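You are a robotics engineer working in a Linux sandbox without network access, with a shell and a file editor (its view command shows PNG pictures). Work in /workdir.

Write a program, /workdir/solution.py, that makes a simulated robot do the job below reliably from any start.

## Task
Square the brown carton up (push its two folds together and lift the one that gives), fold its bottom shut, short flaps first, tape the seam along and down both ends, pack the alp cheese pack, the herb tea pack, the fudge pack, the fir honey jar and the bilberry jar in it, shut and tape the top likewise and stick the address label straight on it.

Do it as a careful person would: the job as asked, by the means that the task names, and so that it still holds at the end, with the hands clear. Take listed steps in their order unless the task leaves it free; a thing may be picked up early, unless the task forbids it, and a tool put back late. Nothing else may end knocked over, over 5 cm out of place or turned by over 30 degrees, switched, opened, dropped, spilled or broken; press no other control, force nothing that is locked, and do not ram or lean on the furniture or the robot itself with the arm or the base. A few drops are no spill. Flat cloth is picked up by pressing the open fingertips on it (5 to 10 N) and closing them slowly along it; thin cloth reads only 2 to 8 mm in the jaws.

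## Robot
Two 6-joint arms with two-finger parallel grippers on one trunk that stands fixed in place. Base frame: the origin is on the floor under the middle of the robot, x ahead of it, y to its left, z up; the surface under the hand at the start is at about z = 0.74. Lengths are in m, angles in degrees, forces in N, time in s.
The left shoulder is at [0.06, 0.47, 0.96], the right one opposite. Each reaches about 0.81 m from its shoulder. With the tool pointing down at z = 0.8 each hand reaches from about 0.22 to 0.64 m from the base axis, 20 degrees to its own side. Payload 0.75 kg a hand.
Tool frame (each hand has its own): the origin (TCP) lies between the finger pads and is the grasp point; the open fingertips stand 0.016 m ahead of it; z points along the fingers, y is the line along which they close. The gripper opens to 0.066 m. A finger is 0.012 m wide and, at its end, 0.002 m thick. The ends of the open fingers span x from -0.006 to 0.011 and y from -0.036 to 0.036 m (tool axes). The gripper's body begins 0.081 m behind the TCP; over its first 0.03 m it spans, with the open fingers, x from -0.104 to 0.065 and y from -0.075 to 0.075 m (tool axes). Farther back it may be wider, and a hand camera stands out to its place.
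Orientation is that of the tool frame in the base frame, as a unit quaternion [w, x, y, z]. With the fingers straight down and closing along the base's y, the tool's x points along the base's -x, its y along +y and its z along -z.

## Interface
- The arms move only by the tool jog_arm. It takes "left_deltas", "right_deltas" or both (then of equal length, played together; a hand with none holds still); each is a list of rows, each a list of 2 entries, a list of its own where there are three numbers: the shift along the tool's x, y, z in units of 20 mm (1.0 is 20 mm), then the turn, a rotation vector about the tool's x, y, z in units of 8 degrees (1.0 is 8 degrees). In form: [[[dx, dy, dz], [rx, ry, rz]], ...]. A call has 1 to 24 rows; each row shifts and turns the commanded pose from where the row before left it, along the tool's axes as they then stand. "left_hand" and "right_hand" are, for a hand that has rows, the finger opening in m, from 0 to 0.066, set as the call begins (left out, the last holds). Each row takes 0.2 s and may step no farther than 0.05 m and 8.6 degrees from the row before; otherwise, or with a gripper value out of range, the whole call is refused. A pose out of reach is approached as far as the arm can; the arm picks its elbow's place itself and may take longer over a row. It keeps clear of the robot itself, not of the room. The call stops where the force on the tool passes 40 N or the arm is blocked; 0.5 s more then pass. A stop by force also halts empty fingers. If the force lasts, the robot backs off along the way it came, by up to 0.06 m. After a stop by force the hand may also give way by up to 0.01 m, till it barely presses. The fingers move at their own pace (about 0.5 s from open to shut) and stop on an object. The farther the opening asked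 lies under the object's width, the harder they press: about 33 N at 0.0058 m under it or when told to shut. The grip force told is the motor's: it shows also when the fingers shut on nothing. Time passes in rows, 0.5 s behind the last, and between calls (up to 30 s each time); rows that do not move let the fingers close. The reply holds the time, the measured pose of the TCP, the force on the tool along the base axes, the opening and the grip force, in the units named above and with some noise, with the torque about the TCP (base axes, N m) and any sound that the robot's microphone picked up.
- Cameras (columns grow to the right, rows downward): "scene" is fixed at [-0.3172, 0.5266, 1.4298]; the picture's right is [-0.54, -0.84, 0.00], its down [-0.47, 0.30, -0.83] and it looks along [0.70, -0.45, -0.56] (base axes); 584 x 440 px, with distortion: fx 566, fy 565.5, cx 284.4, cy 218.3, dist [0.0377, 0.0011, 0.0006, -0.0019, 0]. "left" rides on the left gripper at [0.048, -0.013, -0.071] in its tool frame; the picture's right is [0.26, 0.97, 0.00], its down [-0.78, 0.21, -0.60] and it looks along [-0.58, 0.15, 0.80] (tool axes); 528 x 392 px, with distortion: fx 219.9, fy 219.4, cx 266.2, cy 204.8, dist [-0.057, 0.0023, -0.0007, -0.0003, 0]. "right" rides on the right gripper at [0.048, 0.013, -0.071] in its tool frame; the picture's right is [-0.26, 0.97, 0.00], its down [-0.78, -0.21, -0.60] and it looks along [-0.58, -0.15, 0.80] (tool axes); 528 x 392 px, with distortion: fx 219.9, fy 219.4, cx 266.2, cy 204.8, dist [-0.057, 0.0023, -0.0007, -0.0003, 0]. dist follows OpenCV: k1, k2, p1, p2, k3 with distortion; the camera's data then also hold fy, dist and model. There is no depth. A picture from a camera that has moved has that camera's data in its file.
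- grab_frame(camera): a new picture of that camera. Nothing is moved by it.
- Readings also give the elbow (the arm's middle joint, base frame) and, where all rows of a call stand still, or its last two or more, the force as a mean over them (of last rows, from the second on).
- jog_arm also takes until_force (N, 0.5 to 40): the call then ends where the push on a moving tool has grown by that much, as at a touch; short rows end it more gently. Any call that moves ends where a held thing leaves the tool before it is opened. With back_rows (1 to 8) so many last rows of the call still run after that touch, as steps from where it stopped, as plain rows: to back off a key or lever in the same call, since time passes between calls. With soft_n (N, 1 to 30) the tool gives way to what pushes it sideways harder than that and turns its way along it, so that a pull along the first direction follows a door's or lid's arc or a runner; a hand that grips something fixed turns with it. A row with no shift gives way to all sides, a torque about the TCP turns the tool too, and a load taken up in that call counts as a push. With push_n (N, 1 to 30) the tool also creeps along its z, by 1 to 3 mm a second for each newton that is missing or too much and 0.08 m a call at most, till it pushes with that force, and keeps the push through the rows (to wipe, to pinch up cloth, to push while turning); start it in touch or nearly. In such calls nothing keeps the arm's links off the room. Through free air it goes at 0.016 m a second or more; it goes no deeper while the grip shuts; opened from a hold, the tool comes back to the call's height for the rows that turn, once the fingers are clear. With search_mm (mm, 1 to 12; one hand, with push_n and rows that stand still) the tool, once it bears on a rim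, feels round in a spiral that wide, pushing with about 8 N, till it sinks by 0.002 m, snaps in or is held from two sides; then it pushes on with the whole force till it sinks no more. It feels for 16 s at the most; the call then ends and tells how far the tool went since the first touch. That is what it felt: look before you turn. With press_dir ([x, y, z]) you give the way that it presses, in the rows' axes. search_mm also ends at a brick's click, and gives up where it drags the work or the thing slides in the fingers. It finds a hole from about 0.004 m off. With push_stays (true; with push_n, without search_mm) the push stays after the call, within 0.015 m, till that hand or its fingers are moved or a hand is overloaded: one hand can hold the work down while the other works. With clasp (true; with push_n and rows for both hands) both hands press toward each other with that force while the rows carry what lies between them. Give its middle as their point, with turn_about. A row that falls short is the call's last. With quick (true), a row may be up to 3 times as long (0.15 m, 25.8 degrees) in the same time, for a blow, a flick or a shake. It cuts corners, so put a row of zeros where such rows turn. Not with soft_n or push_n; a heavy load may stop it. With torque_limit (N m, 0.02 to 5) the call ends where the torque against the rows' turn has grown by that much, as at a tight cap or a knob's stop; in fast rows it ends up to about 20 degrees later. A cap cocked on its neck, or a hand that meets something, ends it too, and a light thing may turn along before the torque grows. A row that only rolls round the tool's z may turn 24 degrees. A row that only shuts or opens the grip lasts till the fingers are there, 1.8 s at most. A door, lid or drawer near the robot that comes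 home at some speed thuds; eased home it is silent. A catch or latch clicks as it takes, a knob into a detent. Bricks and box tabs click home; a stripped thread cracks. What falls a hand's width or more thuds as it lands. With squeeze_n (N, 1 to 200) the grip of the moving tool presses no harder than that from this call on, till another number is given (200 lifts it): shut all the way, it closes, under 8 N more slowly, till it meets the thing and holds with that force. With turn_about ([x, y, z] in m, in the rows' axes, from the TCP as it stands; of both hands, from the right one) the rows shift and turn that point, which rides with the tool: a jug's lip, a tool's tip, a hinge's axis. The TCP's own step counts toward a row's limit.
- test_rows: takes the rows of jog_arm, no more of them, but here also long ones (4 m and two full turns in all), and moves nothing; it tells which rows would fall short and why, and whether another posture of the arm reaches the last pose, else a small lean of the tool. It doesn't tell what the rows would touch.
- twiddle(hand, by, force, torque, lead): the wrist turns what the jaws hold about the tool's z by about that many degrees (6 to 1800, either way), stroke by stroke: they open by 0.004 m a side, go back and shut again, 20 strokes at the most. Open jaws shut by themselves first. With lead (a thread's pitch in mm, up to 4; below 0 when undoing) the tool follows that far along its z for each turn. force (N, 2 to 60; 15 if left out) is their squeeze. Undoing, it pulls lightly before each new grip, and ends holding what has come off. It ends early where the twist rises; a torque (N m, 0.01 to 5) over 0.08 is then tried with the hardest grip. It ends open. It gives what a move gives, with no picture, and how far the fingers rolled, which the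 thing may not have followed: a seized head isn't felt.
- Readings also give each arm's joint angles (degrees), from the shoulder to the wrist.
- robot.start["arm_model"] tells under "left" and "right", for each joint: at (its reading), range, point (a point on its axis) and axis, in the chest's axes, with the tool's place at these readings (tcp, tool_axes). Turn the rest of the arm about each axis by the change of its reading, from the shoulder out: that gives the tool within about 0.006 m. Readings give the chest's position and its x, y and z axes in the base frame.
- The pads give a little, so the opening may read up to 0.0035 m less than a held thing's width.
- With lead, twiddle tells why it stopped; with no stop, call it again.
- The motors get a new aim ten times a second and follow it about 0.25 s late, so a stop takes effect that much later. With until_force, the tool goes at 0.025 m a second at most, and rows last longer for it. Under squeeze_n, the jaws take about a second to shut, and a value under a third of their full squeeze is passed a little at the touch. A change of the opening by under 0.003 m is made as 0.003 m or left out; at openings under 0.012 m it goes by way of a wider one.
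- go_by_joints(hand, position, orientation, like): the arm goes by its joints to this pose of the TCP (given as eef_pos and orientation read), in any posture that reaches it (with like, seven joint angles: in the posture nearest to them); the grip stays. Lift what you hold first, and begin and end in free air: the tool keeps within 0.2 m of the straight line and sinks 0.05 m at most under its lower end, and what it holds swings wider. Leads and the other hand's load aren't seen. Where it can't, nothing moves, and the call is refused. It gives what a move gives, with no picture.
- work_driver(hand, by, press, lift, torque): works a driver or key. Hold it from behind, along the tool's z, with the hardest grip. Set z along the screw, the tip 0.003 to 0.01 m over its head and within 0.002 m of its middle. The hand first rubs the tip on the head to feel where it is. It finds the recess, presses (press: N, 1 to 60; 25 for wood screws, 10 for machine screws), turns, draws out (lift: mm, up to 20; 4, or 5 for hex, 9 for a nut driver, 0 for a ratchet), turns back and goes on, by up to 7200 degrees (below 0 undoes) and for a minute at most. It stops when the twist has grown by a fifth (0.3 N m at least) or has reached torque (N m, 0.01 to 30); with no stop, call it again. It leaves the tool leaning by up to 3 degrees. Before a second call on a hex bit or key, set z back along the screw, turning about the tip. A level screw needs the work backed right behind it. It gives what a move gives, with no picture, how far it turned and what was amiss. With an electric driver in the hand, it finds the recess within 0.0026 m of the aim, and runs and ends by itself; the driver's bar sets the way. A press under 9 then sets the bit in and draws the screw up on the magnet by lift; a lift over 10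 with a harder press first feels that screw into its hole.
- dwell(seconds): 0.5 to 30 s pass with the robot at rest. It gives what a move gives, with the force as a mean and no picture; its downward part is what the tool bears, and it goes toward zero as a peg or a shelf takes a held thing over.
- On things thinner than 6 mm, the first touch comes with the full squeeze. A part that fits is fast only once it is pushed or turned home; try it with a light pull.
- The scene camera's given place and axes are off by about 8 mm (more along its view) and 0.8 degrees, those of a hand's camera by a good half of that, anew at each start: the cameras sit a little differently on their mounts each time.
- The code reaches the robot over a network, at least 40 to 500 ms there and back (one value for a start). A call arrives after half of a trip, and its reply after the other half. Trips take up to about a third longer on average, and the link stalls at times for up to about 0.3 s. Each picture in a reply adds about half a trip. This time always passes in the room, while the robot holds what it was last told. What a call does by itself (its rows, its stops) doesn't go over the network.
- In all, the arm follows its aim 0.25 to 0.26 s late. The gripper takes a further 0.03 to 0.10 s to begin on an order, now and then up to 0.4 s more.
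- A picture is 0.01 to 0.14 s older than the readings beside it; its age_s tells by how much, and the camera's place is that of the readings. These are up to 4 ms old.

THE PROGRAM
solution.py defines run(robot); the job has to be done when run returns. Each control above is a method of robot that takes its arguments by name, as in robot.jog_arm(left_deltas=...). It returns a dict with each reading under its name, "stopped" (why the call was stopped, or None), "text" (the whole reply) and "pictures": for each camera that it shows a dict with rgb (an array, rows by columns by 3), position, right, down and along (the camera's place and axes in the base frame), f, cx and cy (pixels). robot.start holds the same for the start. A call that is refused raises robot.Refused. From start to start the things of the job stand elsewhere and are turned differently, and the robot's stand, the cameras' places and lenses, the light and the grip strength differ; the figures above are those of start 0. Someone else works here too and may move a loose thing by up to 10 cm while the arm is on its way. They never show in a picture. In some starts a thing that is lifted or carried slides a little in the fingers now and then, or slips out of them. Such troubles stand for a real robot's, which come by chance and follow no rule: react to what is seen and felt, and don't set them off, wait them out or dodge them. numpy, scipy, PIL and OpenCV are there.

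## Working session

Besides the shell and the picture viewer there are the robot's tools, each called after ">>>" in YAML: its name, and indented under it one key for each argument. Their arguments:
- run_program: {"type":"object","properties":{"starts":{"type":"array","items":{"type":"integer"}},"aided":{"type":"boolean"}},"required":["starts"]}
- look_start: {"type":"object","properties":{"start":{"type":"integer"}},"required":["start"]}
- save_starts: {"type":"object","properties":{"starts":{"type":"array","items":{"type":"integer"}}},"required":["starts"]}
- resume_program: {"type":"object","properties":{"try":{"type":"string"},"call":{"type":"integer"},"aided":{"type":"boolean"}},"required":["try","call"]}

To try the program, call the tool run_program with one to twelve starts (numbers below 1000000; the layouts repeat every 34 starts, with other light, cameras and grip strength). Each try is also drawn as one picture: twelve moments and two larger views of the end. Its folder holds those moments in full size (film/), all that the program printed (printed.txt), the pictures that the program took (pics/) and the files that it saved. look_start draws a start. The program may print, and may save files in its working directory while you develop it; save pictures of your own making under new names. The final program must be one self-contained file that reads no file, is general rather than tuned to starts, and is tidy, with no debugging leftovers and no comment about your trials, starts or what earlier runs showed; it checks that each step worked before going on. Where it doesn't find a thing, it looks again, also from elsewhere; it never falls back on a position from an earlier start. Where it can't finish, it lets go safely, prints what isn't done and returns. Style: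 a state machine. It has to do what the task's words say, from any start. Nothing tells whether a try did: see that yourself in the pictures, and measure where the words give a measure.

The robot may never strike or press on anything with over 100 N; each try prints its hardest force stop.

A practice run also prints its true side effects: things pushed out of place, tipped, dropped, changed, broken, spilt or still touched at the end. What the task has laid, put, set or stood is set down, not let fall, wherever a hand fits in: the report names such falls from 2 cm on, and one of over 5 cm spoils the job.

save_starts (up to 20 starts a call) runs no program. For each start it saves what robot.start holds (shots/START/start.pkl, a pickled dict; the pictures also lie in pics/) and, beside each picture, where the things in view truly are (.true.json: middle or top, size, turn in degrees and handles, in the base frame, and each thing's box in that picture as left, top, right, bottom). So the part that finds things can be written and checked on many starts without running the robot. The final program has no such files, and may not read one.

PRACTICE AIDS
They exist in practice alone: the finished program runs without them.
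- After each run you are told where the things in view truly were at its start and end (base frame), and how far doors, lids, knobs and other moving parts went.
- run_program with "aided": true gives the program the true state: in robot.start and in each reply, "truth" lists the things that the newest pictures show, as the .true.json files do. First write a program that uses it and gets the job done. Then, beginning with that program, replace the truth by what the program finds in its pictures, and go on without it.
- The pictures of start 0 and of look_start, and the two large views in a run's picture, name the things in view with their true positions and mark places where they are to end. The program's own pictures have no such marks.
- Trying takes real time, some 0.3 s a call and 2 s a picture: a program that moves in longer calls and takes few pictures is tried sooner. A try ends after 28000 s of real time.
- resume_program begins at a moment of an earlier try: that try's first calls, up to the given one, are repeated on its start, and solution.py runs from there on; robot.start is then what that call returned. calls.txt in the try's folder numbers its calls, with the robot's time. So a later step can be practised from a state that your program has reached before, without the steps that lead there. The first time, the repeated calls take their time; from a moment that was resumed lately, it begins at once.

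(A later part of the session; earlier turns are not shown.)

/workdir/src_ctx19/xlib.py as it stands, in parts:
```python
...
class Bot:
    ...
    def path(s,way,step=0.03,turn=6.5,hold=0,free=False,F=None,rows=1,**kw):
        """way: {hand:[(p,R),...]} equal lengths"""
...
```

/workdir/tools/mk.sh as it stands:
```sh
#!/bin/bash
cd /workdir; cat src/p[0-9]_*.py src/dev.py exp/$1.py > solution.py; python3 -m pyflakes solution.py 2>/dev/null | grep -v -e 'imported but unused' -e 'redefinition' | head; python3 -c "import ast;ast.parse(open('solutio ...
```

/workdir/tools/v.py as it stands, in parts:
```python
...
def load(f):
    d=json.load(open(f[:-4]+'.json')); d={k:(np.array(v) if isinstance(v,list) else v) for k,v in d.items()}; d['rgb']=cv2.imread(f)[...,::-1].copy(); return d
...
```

View /workdir/tmp/m.png

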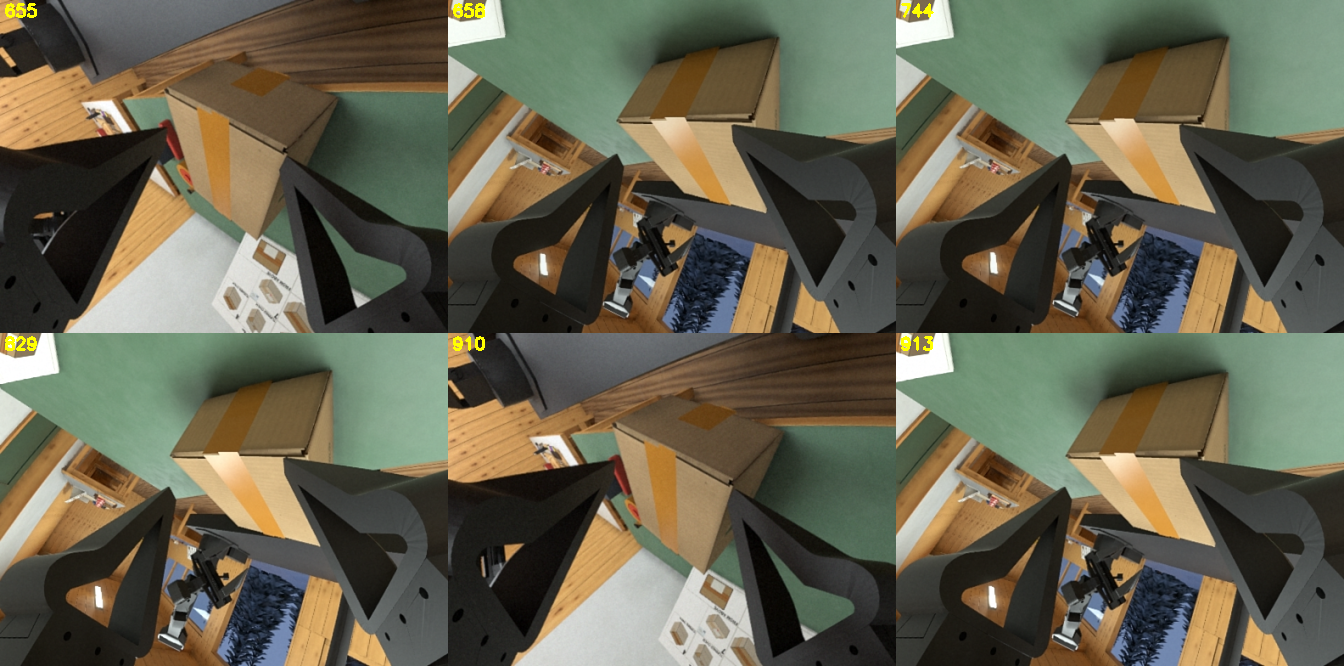

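```bash
cd /workdir && cat > tmp/ends.py <<'E'
"""the last low views of both carton ends, and the last label view, of final-build runs"""
import sys,cv2,numpy as np,glob,json,os
ims=[]
for run in sys.argv[1:]:
    fs=sorted(glob.glob(f'/workdir/runs/{run}/pics/*.json'),key=lambda f:int(os.path.basename(f).split('_')[0]))
    L=[]
    for i,f in enumerate(fs):
        d=json.load(open(f))
        if 'scene' in f or 'along' not in d: continue
        L.append((f,np.array(d['position']),np.array(d['along'])))
    pairs=[(a[0],b[0]) for a,b in zip(L,L[1:]) if 'left' in a[0] and 'right' in b[0] and max(a[1][2],b[1][2])<1.0 and min(a[2][2],b[2][2])>-0.85]
    print(run,[os.path.basename(p[0]) for p in pairs])
    for f in pairs[-1]+(L[-1][0],):
        im=cv2.imread(f[:-5]+'.png')[10:290,104:424]; im=cv2.resize(im,(240,210),interpolation=cv2.INTER_AREA); cv2.putText(im,run.split('start')[1]+' '+os.path.basename(f)[:5],(4,16),0,0.5,(0,255,255),2); ims.append(im)
cols=6; ims+=[ims[0]*0]*(-len(ims)%cols)
cv2.imwrite('/workdir/tmp/m.png',np.vstack([np.hstack(ims[i:i+cols]) for i in range(0,len(ims),cols)]))
E
python3 tmp/ends.py 081_start{100,101,103,104,105,106,107,109,110,111}; bash tools/mk.sh j; cat exp/j.py
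```

```text
081_start100 ['014_left.json', '030_left.json', '043_left.json', '073_left.json', '093_left.json', '303_left.json', '566_left.json', '582_left.json', '689_left.json', '699_left.json']
081_start101 ['013_left.json', '028_left.json', '041_left.json', '057_left.json', '078_left.json', '288_left.json', '548_left.json', '562_left.json', '654_left.json', '664_left.json']
081_start103 ['015_left.json', '030_left.json', '044_left.json', '075_left.json', '290_left.json', '538_left.json', '552_left.json', '643_left.json', '653_left.json']
081_start104 ['014_left.json', '029_left.json', '042_left.json', '072_left.json', '090_left.json', '121_left.json', '170_left.json', '189_left.json', '512_left.json', '753_left.json', '767_left.json', '871_left.json', '881_left.json']
081_start105 ['015_left.json', '030_left.json', '043_left.json', '124_left.json', '319_left.json', '600_left.json', '614_left.json', '704_left.json', '713_left.json']
081_start106 ['015_left.json', '030_left.json', '043_left.json', '060_left.json', '082_left.json', '102_left.json', '333_left.json', '596_left.json', '610_left.json', '702_left.json', '712_left.json']
081_start107 ['014_left.json', '029_left.json', '042_left.json', '058_left.json', '072_left.json', '091_left.json', '300_left.json', '576_left.json', '592_left.json', '707_left.json', '718_left.json']
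081_start109 ['014_left.json', '030_left.json', '043_left.json', '074_left.json', '283_left.json', '531_left.json', '545_left.json', '639_left.json', '649_left.json']
081_start110 ['012_left.json', '028_left.json', '041_left.json', '113_left.json', '132_left.json', '367_left.json', '610_left.json', '624_left.json', '715_left.json', '725_left.json']
081_start111 ['015_left.json', '031_left.json', '044_left.json', '068_left.json', '095_left.json', '129_left.json', '144_left.json', '161_left.json', '360_left.json', '626_left.json', '640_left.json', '728_left.json', '737_left.json']
def main(robot): drive(robot)
```

View /workdir/tmp/m.png

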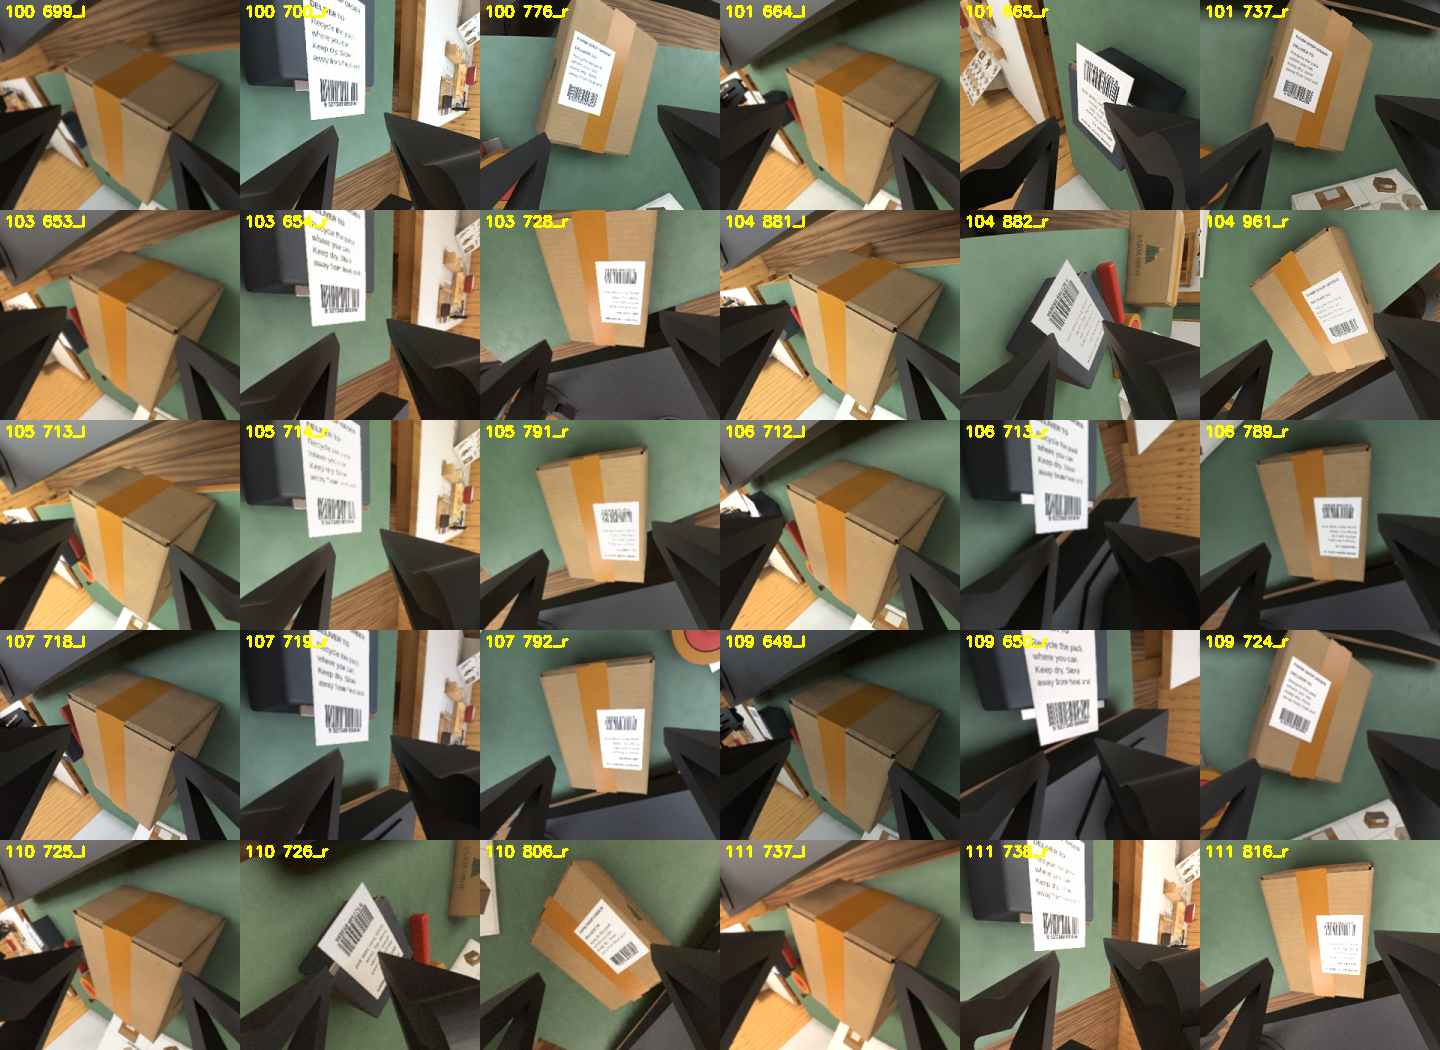

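>>> run_program:
  starts: [108,102,107,104]
  aided: true

```text
start 108: the program ran to its end; ended at 1615 s after 884 calls; force stops 0; side effects: none; picture: runs/082_start108/film.png
truly, at the start (base frame, m): brown carton middle [0.405, 0.048, 0.742], turned -78.0 degrees; alp cheese pack middle [0.362, 0.257, 0.761], turned 44.0 degrees; brown carton inside top [0.357, 0.038, 0.828], turned -78.0 degrees; herb tea pack middle [0.461, 0.297, 0.762], turned 86.0 degrees; fudge pack middle [0.639, 0.366, 0.756], turned 135.0 degrees; fir honey jar middle [0.365, 0.404, 0.764], turned 97.0 degrees; bilberry jar middle [0.534, 0.424, 0.764], turned -3.0 degrees; address label middle [0.413, -0.53, 0.815], turned -83.0 degrees; brown carton back bottom flap middle [0.343, -0.139, 0.752], turned to 0.0 degrees (shut 90.0, open 0.0); brown carton back wall middle [0.44, -0.119, 0.752], turned to 178.0 degrees (shut 90.0, open 0.0); brown carton front bottom flap middle [0.308, 0.028, 0.742], turned to 0.0 degrees (shut 90.0, open 0.0); brown carton left bottom flap middle [0.305, 0.063, 0.749], turned to 0.0 degrees (shut 90.0, open 0.0); brown carton left wall middle [0.398, 0.082, 0.749], turned to 2.0 degrees (shut 90.0, open 0.0); brown carton back top flap middle [0.536, -0.099, 0.752], turned to 0.0 degrees (shut 90.0, open 0.0); brown carton front top flap middle [0.502, 0.068, 0.742], turned to 0.0 degrees (shut 90.0, open 0.0); brown carton left top flap middle [0.491, 0.101, 0.749], turned to 0.0 degrees (shut 90.0, open 0.0)
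truly, at the end (base frame, m): brown carton middle [0.391, 0.045, 0.797], turned -25.0 degrees; address label middle [0.342, -0.07, 0.855], turned 65.0 degrees; label feeder middle [0.439, -0.527, 0.777], turned -83.0 degrees; red tape gun middle [0.477, -0.34, 0.769], turned -7.0 degrees; brown carton back top flap middle [0.341, -0.076, 0.853], turned to 90.2 degrees (shut 90.0, open 0.0); brown carton back wall middle [0.323, -0.115, 0.797], turned to 91.8 degrees (shut 90.0, open 0.0); brown carton right top flap middle [0.428, -0.069, 0.849], turned to 90.0 degrees (shut 90.0, open 0.0); brown carton right wall middle [0.468, -0.086, 0.797], turned to 88.2 degrees (shut 90.0, open 0.0); brown carton front top flap middle [0.373, 0.005, 0.853], turned to 90.2 degrees (shut 90.0, open 0.0); brown carton left top flap middle [0.286, -0.002, 0.849], turned to 90.0 degrees (shut 90.0, open 0.0)
truly, parts that move: brown carton back bottom flap turns from 90 (shut) to 0 (open) degrees: 0 at the start, -2.5 to 90.3 on the way, 90 at the end; brown carton back wall turns from 90 (shut) to 0 (open) degrees: 178 at the start, 45 to 178 on the way, 91.8 at the end; brown carton front bottom flap turns from 90 (shut) to 0 (open) degrees: 0 at the start, 0 to 90.3 on the way, 90 at the end; brown carton left bottom flap turns from 90 (shut) to 0 (open) degrees: 0 at the start, 0 to 148.4 on the way, 89.7 at the end; brown carton left wall turns from 90 (shut) to 0 (open) degrees: 2 at the start, 2 to 135 on the way, 88.2 at the end; brown carton back top flap turns from 90 (shut) to 0 (open) degrees: 0 at the start, -87.1 to 90.3 on the way, 90.2 at the end; brown carton front top flap turns from 90 (shut) to 0 (open) degrees: 0 at the start, -84.5 to 90.3 on the way, 90.2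 at the end; brown carton left top flap turns from 90 (shut) to 0 (open) degrees: 0 at the start, -87.9 to 127 on the way, 90 at the end

start 102: the program ran to its end; ended at 1369 s after 794 calls; force stops 0; side effects: none; picture: runs/082_start102/film.png
truly, at the start (base frame, m): brown carton middle [0.387, -0.003, 0.742], turned -63.0 degrees; alp cheese pack middle [0.303, 0.24, 0.761], turned -24.0 degrees; brown carton inside top [0.342, -0.026, 0.828], turned -63.0 degrees; herb tea pack middle [0.356, 0.436, 0.762], turned -78.0 degrees; fudge pack middle [0.427, 0.233, 0.756], turned 44.0 degrees; fir honey jar middle [0.523, 0.209, 0.764], turned 104.0 degrees; bilberry jar middle [0.3, 0.335, 0.764], turned -164.0 degrees; address label middle [0.483, -0.588, 0.815], turned -68.0 degrees; brown carton left bottom flap middle [0.286, -0.016, 0.749], turned to 0.0 degrees (shut 90.0, open 0.0); brown carton front bottom flap middle [0.299, -0.049, 0.742], turned to 0.0 degrees (shut 90.0, open 0.0); brown carton left wall middle [0.37, 0.028, 0.749], turned to 2.0 degrees (shut 90.0, open 0.0); brown carton left top flap middle [0.455, 0.071, 0.749], turned to 0.0 degrees (shut 90.0, open 0.0); brown carton back bottom flap middle [0.376, -0.2, 0.752], turned to 0.0 degrees (shut 90.0, open 0.0); brown carton front top flap middle [0.474, 0.042, 0.742], turned to 0.0 degrees (shut 90.0, open 0.0); brown carton back wall middle [0.464, -0.154, 0.752], turned to 178.0 degrees (shut 90.0, open 0.0); brown carton back top flap middle [0.552, -0.109, 0.752], turned to 0.0 degrees (shut 90.0, open 0.0)
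truly, at the end (base frame, m): brown carton middle [0.397, 0.042, 0.797], turned -26.0 degrees; address label middle [0.343, -0.071, 0.855], turned 62.0 degrees; red tape gun middle [0.512, -0.364, 0.769], turned -5.0 degrees; label feeder middle [0.507, -0.579, 0.777], turned -68.0 degrees; brown carton back top flap middle [0.343, -0.077, 0.853], turned to 90.2 degrees (shut 90.0, open 0.0); brown carton back wall middle [0.324, -0.116, 0.797], turned to 91.5 degrees (shut 90.0, open 0.0); brown carton right wall middle [0.47, -0.09, 0.797], turned to 88.5 degrees (shut 90.0, open 0.0); brown carton front top flap middle [0.378, 0.003, 0.853], turned to 90.2 degrees (shut 90.0, open 0.0); brown carton left top flap middle [0.29, -0.002, 0.849], turned to 89.9 degrees (shut 90.0, open 0.0)
truly, parts that move: brown carton left bottom flap turns from 90 (shut) to 0 (open) degrees: 0 at the start, 0 to 148.4 on the way, 89.7 at the end; brown carton front bottom flap turns from 90 (shut) to 0 (open) degrees: 0 at the start, 0 to 90.3 on the way, 90 at the end; brown carton left wall turns from 90 (shut) to 0 (open) degrees: 2 at the start, 2 to 135 on the way, 88.5 at the end; brown carton left top flap turns from 90 (shut) to 0 (open) degrees: 0 at the start, -82.4 to 127.1 on the way, 89.9 at the end; brown carton back bottom flap turns from 90 (shut) to 0 (open) degrees: 0 at the start, -2.6 to 90.3 on the way, 90 at the end; brown carton front top flap turns from 90 (shut) to 0 (open) degrees: 0 at the start, -81 to 90.3 on the way, 90.2 at the end; brown carton back wall turns from 90 (shut) to 0 (open) degrees: 178 at the start, 45 to 178 on the way, 91.5 at the end; brown carton back top flap turns from 90 (shut) to 0 (open) degrees: 0 at the start, -84.7 to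 90.3 on the way, 90.2 at the end

start 107: the program ran to its end; ended at 1313 s after 800 calls; force stops 2, the hardest at 41 N; side effects: none; picture: runs/082_start107/film.png
truly, at the start (base frame, m): brown carton middle [0.368, 0.135, 0.742], turned -90.0 degrees; alp cheese pack middle [0.296, 0.422, 0.761], turned -92.0 degrees; brown carton inside top [0.318, 0.135, 0.828], turned -90.0 degrees; herb tea pack middle [0.541, 0.388, 0.762], turned -117.0 degrees; fudge pack middle [0.36, 0.332, 0.756], turned -168.0 degrees; fir honey jar middle [0.348, 0.546, 0.764], turned -177.0 degrees; bilberry jar middle [0.218, 0.499, 0.764], turned -15.0 degrees; address label middle [0.343, -0.4, 0.815], turned -90.0 degrees; brown carton back bottom flap middle [0.269, -0.035, 0.752], turned to 0.0 degrees (shut 90.0, open 0.0); brown carton front bottom flap middle [0.269, 0.135, 0.742], turned to 0.0 degrees (shut 90.0, open 0.0); brown carton back wall middle [0.368, -0.035, 0.752], turned to 178.0 degrees (shut 90.0, open 0.0); brown carton left bottom flap middle [0.273, 0.17, 0.749], turned to 0.0 degrees (shut 90.0, open 0.0); brown carton left wall middle [0.368, 0.17, 0.749], turned to 2.0 degrees (shut 90.0, open 0.0); brown carton back top flap middle [0.467, -0.035, 0.752], turned to 0.0 degrees (shut 90.0, open 0.0); brown carton front top flap middle [0.467, 0.135, 0.742], turned to 0.0 degrees (shut 90.0, open 0.0); brown carton left top flap middle [0.463, 0.17, 0.749], turned to 0.0 degrees (shut 90.0, open 0.0)
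truly, at the end (base frame, m): brown carton middle [0.386, 0.048, 0.797], turned -25.0 degrees; address label middle [0.336, -0.068, 0.855], turned 65.0 degrees; label feeder middle [0.367, -0.404, 0.777], turned -87.0 degrees; red tape gun middle [0.393, -0.252, 0.769], turned 1.0 degrees; brown carton back wall middle [0.317, -0.112, 0.797], turned to 91.5 degrees (shut 90.0, open 0.0); brown carton back top flap middle [0.335, -0.073, 0.853], turned to 90.2 degrees (shut 90.0, open 0.0); brown carton right top flap middle [0.422, -0.066, 0.849], turned to 90.0 degrees (shut 90.0, open 0.0); brown carton right wall middle [0.462, -0.083, 0.797], turned to 88.5 degrees (shut 90.0, open 0.0); brown carton front top flap middle [0.368, 0.009, 0.853], turned to 90.2 degrees (shut 90.0, open 0.0); brown carton left top flap middle [0.28, 0.002, 0.849], turned to 90.0 degrees (shut 90.0, open 0.0); brown carton back bottom flap middle [0.335, -0.073, 0.742], turned to 90.0 degrees (shut 90.0, open 0.0)
truly, parts that move: brown carton back bottom flap turns from 90 (shut) to 0 (open) degrees: 0 at the start, -2.5 to 90.5 on the way, 90 at the end; brown carton front bottom flap turns from 90 (shut) to 0 (open) degrees: 0 at the start, 0 to 90.5 on the way, 90 at the end; brown carton back wall turns from 90 (shut) to 0 (open) degrees: 178 at the start, 45 to 178 on the way, 91.5 at the end; brown carton left bottom flap turns from 90 (shut) to 0 (open) degrees: 0 at the start, 0 to 148.2 on the way, 89.7 at the end; brown carton left wall turns from 90 (shut) to 0 (open) degrees: 2 at the start, 2 to 91.3 on the way, 88.5 at the end; brown carton back top flap turns from 90 (shut) to 0 (open) degrees: 0 at the start, -85.7 to 90.3 on the way, 90.2 at the end; brown carton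 front top flap turns from 90 (shut) to 0 (open) degrees: 0 at the start, -83.6 to 90.3 on the way, 90.2 at the end; brown carton left top flap turns from 90 (shut) to 0 (open) degrees: 0 at the start, -87 to 127 on the way, 90 at the end

start 104: the program ran to its end; ended at 1223 s after 787 calls; force stops 0; side effects: none; picture: runs/082_start104/film.png
truly, at the start (base frame, m): brown carton middle [0.389, 0.124, 0.742], turned -79.0 degrees; alp cheese pack middle [0.398, 0.362, 0.761], turned 173.0 degrees; brown carton inside top [0.341, 0.114, 0.828], turned -79.0 degrees; herb tea pack middle [0.555, 0.295, 0.762], turned -92.0 degrees; fudge pack middle [0.553, 0.457, 0.756], turned 79.0 degrees; fir honey jar middle [0.378, 0.507, 0.764], turned -87.0 degrees; bilberry jar middle [0.674, 0.411, 0.764], turned -126.0 degrees; address label middle [0.377, -0.448, 0.815], turned -59.0 degrees; brown carton back bottom flap middle [0.325, -0.062, 0.752], turned to 0.0 degrees (shut 90.0, open 0.0); brown carton back wall middle [0.422, -0.043, 0.752], turned to 178.0 degrees (shut 90.0, open 0.0); brown carton front bottom flap middle [0.292, 0.105, 0.742], turned to 0.0 degrees (shut 90.0, open 0.0); brown carton left bottom flap middle [0.29, 0.14, 0.749], turned to 0.0 degrees (shut 90.0, open 0.0); brown carton left wall middle [0.383, 0.158, 0.749], turned to 2.0 degrees (shut 90.0, open 0.0); brown carton back top flap middle [0.519, -0.024, 0.752], turned to 0.0 degrees (shut 90.0, open 0.0); brown carton front top flap middle [0.486, 0.143, 0.742], turned to 0.0 degrees (shut 90.0, open 0.0); brown carton left top flap middle [0.476, 0.176, 0.749], turned to 0.0 degrees (shut 90.0, open 0.0)
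truly, at the end (base frame, m): brown carton middle [0.387, 0.052, 0.797], turned -25.0 degrees; address label middle [0.335, -0.063, 0.855], turned 64.0 degrees; label feeder middle [0.399, -0.435, 0.777], turned -58.0 degrees; red tape gun middle [0.48, -0.246, 0.769], turned 12.0 degrees; brown carton back wall middle [0.317, -0.107, 0.797], turned to 91.4 degrees (shut 90.0, open 0.0); brown carton back top flap middle [0.335, -0.068, 0.853], turned to 90.2 degrees (shut 90.0, open 0.0); brown carton right top flap middle [0.423, -0.062, 0.849], turned to 89.9 degrees (shut 90.0, open 0.0); brown carton right wall middle [0.463, -0.079, 0.797], turned to 88.6 degrees (shut 90.0, open 0.0); brown carton front top flap middle [0.369, 0.013, 0.853], turned to 90.2 degrees (shut 90.0, open 0.0); brown carton left top flap middle [0.281, 0.006, 0.849], turned to 89.9 degrees (shut 90.0, open 0.0)
truly, parts that move: brown carton back bottom flap turns from 90 (shut) to 0 (open) degrees: 0 at the start, -2.7 to 90.4 on the way, 90 at the end; brown carton back wall turns from 90 (shut) to 0 (open) degrees: 178 at the start, 45 to 178 on the way, 91.4 at the end; brown carton front bottom flap turns from 90 (shut) to 0 (open) degrees: 0 at the start, 0 to 90.4 on the way, 90 at the end; brown carton left bottom flap turns from 90 (shut) to 0 (open) degrees: 0 at the start, 0 to 148.1 on the way, 89.8 at the end; brown carton left wall turns from 90 (shut) to 0 (open) degrees: 2 at the start, 2 to 135 on the way, 88.6 at the end; brown carton back top flap turns from 90 (shut) to 0 (open) degrees: 0 at the start, -82.6 to 90.3 on the way, 90.2 at the end; brown carton front top flap turns from 90 (shut) to 0 (open) degrees: 0 at the start, -80 to 90.3 on the way, 90.2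 at the end; brown carton left top flap turns from 90 (shut) to 0 (open) degrees: 0 at the start, -86.4 to 127 on the way, 89.9 at the end
```

```bash
cd /workdir && for s in 108 102 107 104; do echo == $s; grep -n "While\|TROUBLE" runs/082_start$s/printed.txt | cut -c1-200; done; cat tmp/t7.py; python3 tmp/t7.py 082_start108 082_start102 082_start107 082_start104
```

```text
== 108
93:While trying to check the tape: there is not enough tape on the near end.
94:[279 517s] TROUBLE [('check_tape', 2101)]
== 102
== 107
195:While trying to take up the tape gun: the arm stopped: stopped in row 9 (right hand): the force on the tool passed its limit at 40 N (the readings are from after the stop); the commanded pose is n
196:[587 1001s] TROUBLE [('fetch_gun', 2067), ('take_gun', 1605), ('approach', 1379)]
200:While trying to take up the tape gun: the arm stopped: stopped in row 10 (right hand): the force on the tool passed its limit at 41 N (the readings are from after the stop); the commanded pose is 
201:[599 1016s] TROUBLE [('fetch_gun', 2067), ('take_gun', 1605), ('approach', 1379)]
== 104
import re,sys,glob
for run in sys.argv[1:]:
    L=open(f'/workdir/runs/{run}/printed.txt').read().splitlines(); out=[]; n0=None
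    for l in L:
        m=re.match(r'\[(\d+) \d+s\] gun \[([^\]]*)\]',l)
        if m and 'off' not in l: 
            v=m.group(2).split(); out=[f'{run[4:]:8s}{m.group(1):>4s} dr {float(v[0]):.0f}']
        m=re.match(r'\[(\d+) \d+s\] \[ ?(\S+) +(\S+) +(\S+) *\].*true \[(\S+) (\S+) (\S+)\] own \[(\S+) (\S+) (\S+)\]',l)
        if m:
            a,u,t=map(float,m.group(2,3,4))
            if (a,t) in((0.02,20),(0.115,54)) or (t==63 and a<0.14): out.append(f'| {m.group(6):>3s}/{m.group(9):>3s}'+(f' x{m.group(5)}/{m.group(8)} z{m.group(7)}' if t==63 and u in(-0.054,) else '')+('r' if 'rip' in l and t==63 else ''))
        m=re.search(r'(far|near) end \[([^\]]*)\]',l)
        if m:
            out.append(m.group(1)[0]+':'+m.group(2))
            if m.group(1)=='near': print(' '.join(out))
start108 196 dr 47 |   5/  1 |   1/ -6 |  -0/-13r |   3/-18r |  26/-16 |  51/-14 x146/103 z-11 f:36 41 40 44 n:80 50 2 1
start108 322 dr 47 |   2/  0 |  -1/ -8 |  15/-13r |  20/-14r |  20/-16 |  23/-16 x142/117 z-49r f:33 38 39 41 n:75 74 75 76
start108 714 dr 49 |   4/  2 |  -1/ -4 |  -5/-12r |  -8/-14r |  -7/-14r |  -7/-14 x140/121 z-53 f:53 53 54 52 n:78 74 71 73
start102 223 dr 50 |   6/  2 |  -1/ -6 |  -5/-13r |  -5/-13r |  -6/-13r |  -6/-13 x139/122 z-53 f:29 28 29 31 n:80 79 76 78
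start102 628 dr 47 |   7/  2 |   4/ -7 |   6/-15r |  10/-16 |  20/-15r |  24/-16 x144/120 z-58 f:58 55 59 54 n:85 83 82 86
start107 212 dr 49 |   4/ -0 |   0/ -7 |   3/-13r |   2/-14r |   1/-15r |   2/-14 x138/122 z-53 f:33 36 40 44 n:74 73 70 71
start107 622 dr 51 |   3/  0 |  -3/ -6 |  -1/-14r |  -1/-14 |  -4/-17r |  -2/-16 x140/121 z-59r f:52 53 54 55 n:70 73 71 69
start104 222 dr 51 |   5/ -1 |  -0/ -5 |  -0/-11r |  -5/-13r |  -3/-15r |  -4/-14 x139/121 z-55 f:30 30 34 36 n:71 72 73 73
start104 618 dr 49 |   1/ -1 |  -5/ -6 |  -4/-14r |   2/-14 |   0/-15r |  -2/-18 x140/124 z-61r f:53 52 53 54 n:77 78 75 73
```

```bash
cd /workdir && grep -n "def true_gun" -A22 src/dev.py; grep -n "def wrist_flex" -B3 -A12 src/*.py | cut -d- -f2- ; grep -n "def roller_at" -A10 src/p3_things.py; grep -n "def taping_costs" -A25 src/p5_setup.py; grep -n "def work_place" -A25 src/p5_setup.py;  grep -n "TOP_PLACE\|^LEG\|^WALL\|^ROLLER\|^TOP\b\|^END" src/*.py
```

```text
91:def true_gun_frame(job):
92-    t=[t for t in TAP[0].fresh or [] if t['name']=='red tape gun']
93-    if not t: return None
94-    t=t[0]; c=vec(*t['centre']); v=c-vec(*t['handles'][0]); y=-job.right.where[:3,1]
95-    R=Rotation.align_vectors([unit(v),y],[unit(vec(0.094,0.0163,0)),Y],weights=[10,1])[0].as_matrix()
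96-    return pose(c-R@vec(-0.141,0.051,0.029),R)
97:def true_gun(job):
98-    G,C=true_gun_frame(job),true_carton(job)
99-    if G is None or C is None: return 'unseen'
100-    b=within(job.carton.frame,carry(job.right.where@job.held,ROLLER))-TOP*Z
101-    fl=[round(t['now']) for t in TAP[0].fresh if 'flap' in t['name'] and t['name'][13:17] in('back','fron') and ('top' if job.upright else 'bottom') in t['name']]
102-    return f"true {((within(C,carry(G,ROLLER))-TOP*Z)*1000).round()} own {(b*1000).round()} box {(C[:3,3]*1000).round()} {azimuth(C[:3,0]):.0f} {min(fl+[99])} F {(job.body.force(job.right)@C[:3,:3]).round()} {(job.body.force(job.left)@C[:3,:3]).round()}"
103-def mark(job): Dump(open(f'snap_{TAP[0].n}.pkl','wb')).dump(job); say('mark')
104-def true_thing(job, thing):
105-    t=[t for t in (job.snap('left','right','scene') and 0 or TAP[0].truth.values()) if t['name']==thing.name and t['n']>TAP[0].n-3]; C=true_carton(job)
106-    if not t or C is None: return 'unseen'
107-    return f"{(within(C,vec(*t[0]['centre']))*1000).round()} yaw {wrap(t[0].get('yaw',0)-azimuth(C[:3,0]),180):.0f} box {(C[:3,3]*1000).round()} {azimuth(C[:3,0]):.0f} { {k:v for k,v in t[0].items() if k not in ('name','box','centre','yaw','n','size')} }"
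108-def true_label(job):
109-    t=[t for t in TAP[0].fresh or [] if t['name']=='address label']; C=true_carton(job)
110-    if C is None: C=job.carton.frame
111-    if not t: return 'unseen'
112-    return f"{((within(C,vec(*t[0]['centre']))-TOP*Z)*1000).round()} yaw {wrap(t[0].get('yaw',0)+90-azimuth(C[:3,0]),180):.0f} tilt {t[0].get('tilt')} {t[0].get('foot_top_z')}"
119-    return pose((along, 0, TOP + up), spin(Y, tilt) @ np.column_stack([-Z, -X, Y])) @ pose(-ROLLER)
120-
121-
src/p5_setup.py:122:def wrist_flex(tilt):
123-    """How far the roller runs beside where the motors tell, as the loaded wrist gives."""
124-    return np.interp(tilt, (0, 50, 58, 63), (0.001, 0.004, 0.008, 0.018))
125-
126-
127-def footprints(frames):
128-    """Points round the foot of the standing carton, for each of some frames."""
129-    frames = np.array(frames)
130-    points = outline((-END, -SIDE), (END, SIDE), np.eye(4)) @ np.swapaxes(frames[:, :3, :3], 1, 2) + frames[:, None, :3, 3]
131-    return points * (1, 1, 0) + (TABLE + 0.005) * Z
132-
133-
134-class SetUp(Cell):
414:    def taping_costs(self, frames):
415-        """How hard it is for the right arm to tape a carton in each of some frames."""
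416-        stages = [(-WALL - 0.04, -0.02, 0), (-WALL, -LEG, -3), (0, 0.012, 15), (0.152, 0.012, 58), (WALL, -0.012, 63),
417-                  (WALL, -LEG, 63), (WALL + 0.04, -0.01, 40), (WALL + 0.02, 0.05, 25)]
418-        guns = np.array(frames)[:, None] @ np.array([shifted(roller_at(*stage), -1.45 * wrist_flex(stage[2]) * Y) for stage in stages])
419-        grips = [gun_in_hand(GUN_DROOP + more) for more in (-2, 6)] if self.held is None else [self.held]
420-        hands = guns[:, :, None] @ np.linalg.inv(grips)
421-        margins = self.right.joints(hands.reshape(-1, 4, 4))[1].reshape(len(guns), -1).min(1)
422-        balls = GUN_BALLS[:, :3] @ np.swapaxes(guns[..., :3, :3], -1, -2) + guns[..., None, :3, 3]
423-        clear = np.min([(block.distance(balls) - GUN_BALLS[:, 3]).min((1, 2))
424-                        for block in self.blocks(self.gun, carton=False) + ROBOT_BLOCKS], 0)
425-        return np.maximum(1 - margins / 10, 0) ** 2 + np.maximum(1 - clear / 0.015, 0) ** 2
426-
427-    def standing_costs(self, frames):
428-        """How bad some frames are for the carton to stand in, the tape gun's place apart."""
429-        return (crowding(footprints(frames), self.blocks(self.gun, carton=False))
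430-                + np.maximum((self.edge + 0.09 - np.array(frames)[:, 0, 3]) / 0.025, 0) ** 2)
431-
432-    def work_places(self):
433-        """Frames in which the carton stands near the middle and is easy to tape, and how much worse each is than the best."""
434-        wanted, height = (TOP_PLACE, SITTING) if self.upright else (BOTTOM_PLACE, STANDING)
435-        places = vec(*itertools.product(np.arange(33, 44) / 100, np.arange(-10, 9) / 100, range(140, 165, 5)))
436-        frames = pose(np.c_[places[:, :2], np.full(len(places), TABLE + height)], spin(Z, places[:, 2]))
437-        costs = self.taping_costs(frames) + self.standing_costs(frames) + np.linalg.norm((places - wanted) * (6, 4, 0.015), axis=1)
438-        costs -= costs.min()
439-        return frames[costs < 3], costs[costs < 3]
432:    def work_places(self):
433-        """Frames in which the carton stands near the middle and is easy to tape, and how much worse each is than the best."""
434-        wanted, height = (TOP_PLACE, SITTING) if self.upright else (BOTTOM_PLACE, STANDING)
435-        places = vec(*itertools.product(np.arange(33, 44) / 100, np.arange(-10, 9) / 100, range(140, 165, 5)))
436-        frames = pose(np.c_[places[:, :2], np.full(len(places), TABLE + height)], spin(Z, places[:, 2]))
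437-        costs = self.taping_costs(frames) + self.standing_costs(frames) + np.linalg.norm((places - wanted) * (6, 4, 0.015), axis=1)
438-        costs -= costs.min()
439-        return frames[costs < 3], costs[costs < 3]
440-
441:    def work_place(self):
442-        """The frame in which the carton is to be worked on. It leaves room to take the tape gun and to put it back."""
443-        frames, costs = self.work_places()
444-        outlines = footprints(frames)
445-        if self.upright:
446-            costs += np.min([cost + crowding(outlines, gun_room(gun)) for gun, cost in self.homes()], 0).clip(0, 1.5)
447-        return frames[np.argmin(costs + crowding(outlines, gun_room(self.gun)))]
448-
449-    def carry_carton(self, frames):
450-        """Takes the carton by its flap at +y, leads it through some frames and sets it down in the last of them."""
451-        body, left = self.body, self.left
452-        self.travel({self.right: RESTING})
453-        poses = carrying(frames, *self.choose(left, lambda *grip: carrying(frames, *grip), FLAP_GRIPS, self.blocks(carton=False),
454-                                              grip_dislike, gap=0.04, other=self.right.balls(RESTING)))
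455-        self.approach({left: poses[1]}, {left: 0.04}, {left: (poses[0] - poses[1])[:3, 3]}, self.confirm_carton)
456-        body.grip(left, 0, squeeze_n=200)
457-        if not 0.0005 < body.opening(left) < 0.006:
458-            raise Trouble("the flap is not in the hand")
459-        try:
460-            body.move({left: poses[2:4]}, step=0.015, turn=4, rest=0, push={left: 1.5 * Z})
461-            body.move({left: poses[4:-1]}, step=0.015, turn=4, rest=3)
462-        finally:
463-            self.carton.frame = frames[np.argmin(np.linalg.norm(np.array(poses[1:])[:, :3, 3] - left.where[:3, 3], axis=1))]
464-        body.move({left: shifted(poses[-1], 0.003 * Z)}, step=0.006, rest=2, push={left: 0 * Z})
465-        body.grip(left, 0.03)
466-        body.move({left: shifted(left.target @ pose(-0.06 * Z), 0.02 * Z)}, step=0.015)
src/p3_things.py:6:END, SIDE, TOP = HALF_LENGTH + BOARD / 2, HALF_WIDTH + BOARD / 2, HINGES[1] + BOARD     # the outside, once it is shut
src/p5_setup.py:7:BOTTOM_PLACE, TOP_PLACE = vec(0.355, -0.05, 153), vec(0.365, 0.005, 155)
src/p5_setup.py:12:LEG = 0.054                 # how far the tape runs down either end
src/p5_setup.py:13:WALL = END + ROLLER_RADIUS  # where the roller runs along an end
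src/p5_setup.py:434:        wanted, height = (TOP_PLACE, SITTING) if self.upright else (BOTTOM_PLACE, STANDING)
src/p7_pack.py:15:PACKING = Carton(on_table(*TOP_PLACE) @ pose(SITTING * Z), upper=np.full(4, float(SPLAYED)))
```

```bash
cd /workdir && bash tools/pr.sh 082_start108 196 250 'zzz' 230; echo; bash tools/pr.sh 082_start108 352 372 'zzz' 230;  sed -n 1,30p src/p5_setup.py; sed -n 100,125p src/p5_setup.py
```

```text
196 box [0.347 -0.045 0.882] az 155 sh 91 [89 51 89 52] sup 0.88 | true [0.345 -0.041 0.881] az 156 up -1.00 bB50 bW90 fB50 lB88 lW90 rB89 rW90
196 gun [46.762 0.006 -0.005 0 -0.001 -0.001 -0.49 0.053 -0.041] 0.88 298 true [-175 4 -7] own [-174 -6 -14] box [345 -41 881] 156 50 F [1 2 -3] [-5 2 1]
201 [-0.148 -0.058 -3 ] true [-149 1 -61] own [-146 2 -65] box [344 -40 882] 156 90 F [-4 -6 -2] [-3 2 21]
205 [-0.136 -0.042 -3 ] rip true [-136 1 -44] own [-114 1 -42] box [343 -40 883] 156 90 F [-4 -0 -7] [2 3 21]
207 [-0.136 -0.008 0 ] rip true [-136 -2 -12] own [-111 -1 -10] box [342 -40 883] 156 90 F [-4 -0 -8] [2 2 22]
209 [-0.136 -0.002 0 ] true [-135 -1 2] own [-110 -2 3] box [342 -40 883] 156 90 F [-0 5 -7] [2 2 21]
211 [-0.136 0 0 ] true [-136 -4 4] own [-109 -2 7] box [342 -40 883] 156 90 F [-1 5 -6] [1 2 20]
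213 [-0.136 0.003 0 ] rip true [-132 -3 8] own [-107 -2 10] box [343 -39 883] 156 90 F [1 5 -5] [-1 1 19]
215 [-0.136 0.006 0 ] true [-128 -3 11] own [-103 -2 13] box [343 -39 883] 156 90 F [2 6 -7] [0 2 19]
217 [-0.136 0.008 0 ] true [-108 -2 17] own [-102 -2 17] box [343 -39 883] 156 90 F [1 5 -5] [-2 1 19]
219 [-0.132 0.01 0 ] true [-99 -0 16] own [-90 -3 15] box [344 -39 882] 156 90 F [-4 -7 0] [-1 1 18]
221 [-0.075 0.012 6 ] rip true [-83 4 16] own [-78 0 11] box [346 -39 881] 156 90 F [-3 -6 8] [-4 2 18]
223 [-0.04 0.012 8 ] rip true [-53 4 16] own [-47 2 11] box [346 -39 881] 156 90 F [-3 -5 8] [-2 1 18]
231 [0.02 0.012 20 ] rip, rip, rip true [7 5 17] own [12 1 9] box [346 -39 881] 156 90 F [-2 -1 6] [-1 -0 6]
233 [0.07 0.012 34 ] rip, rip true [57 3 16] own [63 -4 5] box [346 -39 881] 156 90 F [-2 3 2] [1 -1 7]
235 [0.115 0.012 54 ] rip, rip, rip true [107 1 14] own [111 -6 -0] box [346 -39 881] 156 90 F [-5 4 1] [1 -0 7]
237 [0.12 0.012 58 ] true [114 -2 13] own [117 -9 -1] box [346 -39 881] 156 90 F [-5 5 0] [1 0 8]
239 [0.124 0.012 58 ] true [118 0 13] own [121 -8 -1] box [346 -39 881] 156 90 F [-4 6 -1] [-0 -1 8]
241 [0.128 0.012 58 ] true [121 -2 14] own [124 -9 -1] box [346 -39 881] 156 90 F [-6 5 0] [1 -0 7]
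243 [0.132 0.012 58 ] true [140 3 1] own [132 -8 -3] box [346 -39 881] 156 90 F [-2 5 0] [-1 1 7]
245 [0.136 0.012 58 ] true [142 4 -8] own [140 -6 -16] box [346 -39 881] 156 90 F [-5 6 -6] [-0 -1 7]
247 [0.136 -0.012 63 ] rip true [141 -0 2] own [117 -13 4] box [358 -46 881] 160 90 F [0 6 -4] [-1 0 6]
249 [0.136 -0.025 63 ] rip true [135 3 9] own [112 -18 6] box [358 -46 881] 160 90 F [6 -1 2] [-1 1 7]

352 [0.07 0.012 34 ] rip, rip true [60 0 16] own [65 -4 7] box [355 -53 881] 156 90 F [-2 3 2] [-2 -0 12]
354 [0.115 0.012 54 ] rip, rip, rip true [108 -1 15] own [111 -8 3] box [356 -53 881] 156 90 F [-5 5 0] [-1 -1 12]
356 [0.12 0.012 58 ] true [115 -3 14] own [116 -8 3] box [356 -53 881] 156 90 F [-3 3 0] [-2 -1 11]
358 [0.124 0.012 58 ] true [119 -2 13] own [120 -8 3] box [356 -53 881] 156 90 F [-5 2 0] [-1 -0 11]
360 [0.128 0.012 58 ] true [122 -1 14] own [124 -9 3] box [356 -53 881] 156 90 F [-3 3 1] [-2 -0 12]
362 [0.132 0.012 58 ] true [136 4 6] own [130 -8 1] box [356 -53 881] 156 90 F [-3 3 1] [-3 0 12]
364 [0.136 0.012 58 ] true [143 7 -8] own [139 -5 -14] box [356 -53 881] 156 90 F [-5 4 -5] [-1 0 12]
366 [0.136 -0.012 63 ] rip true [142 15 -10] own [121 -13 4] box [358 -54 881] 157 90 F [1 4 -5] [-3 1 9]
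368 [0.136 -0.025 63 ] rip true [141 20 -20] own [119 -14 -6] box [358 -54 881] 157 90 F [8 -0 -2] [-3 1 10]
370 [0.136 -0.04 63 ] true [142 20 -35] own [118 -16 -20] box [358 -54 881] 157 90 F [6 0 -2] [-4 2 11]
372 [0.136 -0.054 63 ] rip true [142 23 -49] own [117 -16 -34] box [359 -55 881] 157 90 F [8 -0 -3] [-4 2 10]


# ---------------------------------------------------------------- setting the carton up

PLATE = 0.18                # how far the robot's base plate reaches over the table
STANDING, SITTING = HINGES[1] + FLAP, 0.058     # the height of the carton's middle, on open flaps and on shut ones
BOTTOM_PLACE, TOP_PLACE = vec(0.355, -0.05, 153), vec(0.365, 0.005, 155)
FOLD_TRIES = (-0.002, 14), (-0.004, 19), (0, 19), (-0.003, 24), (-0.001, 24)      # the right finger's height, and the squeeze
RAISED = 72                 # from this angle on the walls can be bent by pressing on their top corner
ROLLS = (0, 180)
FLAP_GRIPS = list(itertools.product(range(-60, 61, 12), ROLLS))
LEG = 0.054                 # how far the tape runs down either end
WALL = END + ROLLER_RADIUS  # where the roller runs along an end
GUN_WEIGHT = 5
GUN_DROOP = 48              # the gun turns in the jaws by its own weight, till its handle meets the palm
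GUN_BALLS = vec((0, 0, 0.014, 0.016), (0, 0, 0.044, 0.016), (-0.03, 0.015, 0.029, 0.033), (-0.065, 0.03, 0.029, 0.033),
                *[(*(ROLL + 0.025 * heading(a))[:2], 0.029, 0.037) for a in (0, 90, 180, 270)],
                (-0.17, 0.035, 0.015, 0.02), (-0.17, 0.06, 0.015, 0.02))


def left_fold(flat, shear):
    """Where the left fold is pushed to as the walls rise, which keeps the right one within reach."""
    return FOLD - np.interp(shear, (54, 64, 84), (0, 0.25, 1)) * np.clip(flat[1, 3] + 0.095, 0, 0.095)


def left_at_fold(flat, shear, fold, along, lean, swing, roll):
    """The shut hand's fingertips push the left fold, and the wall just above it once that is steep."""
    axes = leaning(np.interp(shear, (30, 70), (lean, 42)), 90 + swing) @ spin(Z, roll)
    up = np.interp(shear, (42, 54, 74), (0, 0.007, 0.012))
    return flat @ at_tip(vec(along, fold + 0.002 + 0.4 * up - up * cos(shear), up), axes)
    return 3 * np.maximum(1 - np.min([block.distance(outlines).min(-1) for block in blocks], 0) / 0.03, 0) ** 2


def gun_room(gun):
    """The room that the lying tape gun takes up, with that of the hand that takes it."""
    return gun.blocks + [Block.spanning((-0.225, -0.044, 0), (-0.125, 0.113, 0.2), gun.frame)]


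def gun_grip(place, roll=180):
    return on_table(*place) @ pose((-0.196, 0.0345, 0.025), spin(Z, roll) @ DOWN)


def gun_in_hand(droop=GUN_DROOP, shift=(0, 0, 0)):
    grip = np.linalg.inv(on_table(0, 0, 0)) @ gun_grip((0, 0, 0))
    return pose(vec(0.002, 0, 0.006) + shift, spin(Y, -droop)) @ np.linalg.inv(grip)


def roller_at(along, up, tilt):
    """The gun's frame in the carton's, with its roller over the seam, up above the top, and its handle tilted ahead."""
    return pose((along, 0, TOP + up), spin(Y, tilt) @ np.column_stack([-Z, -X, Y])) @ pose(-ROLLER)


def wrist_flex(tilt):
    """How far the roller runs beside where the motors tell, as the loaded wrist gives."""
    return np.interp(tilt, (0, 50, 58, 63), (0.001, 0.004, 0.008, 0.018))
```

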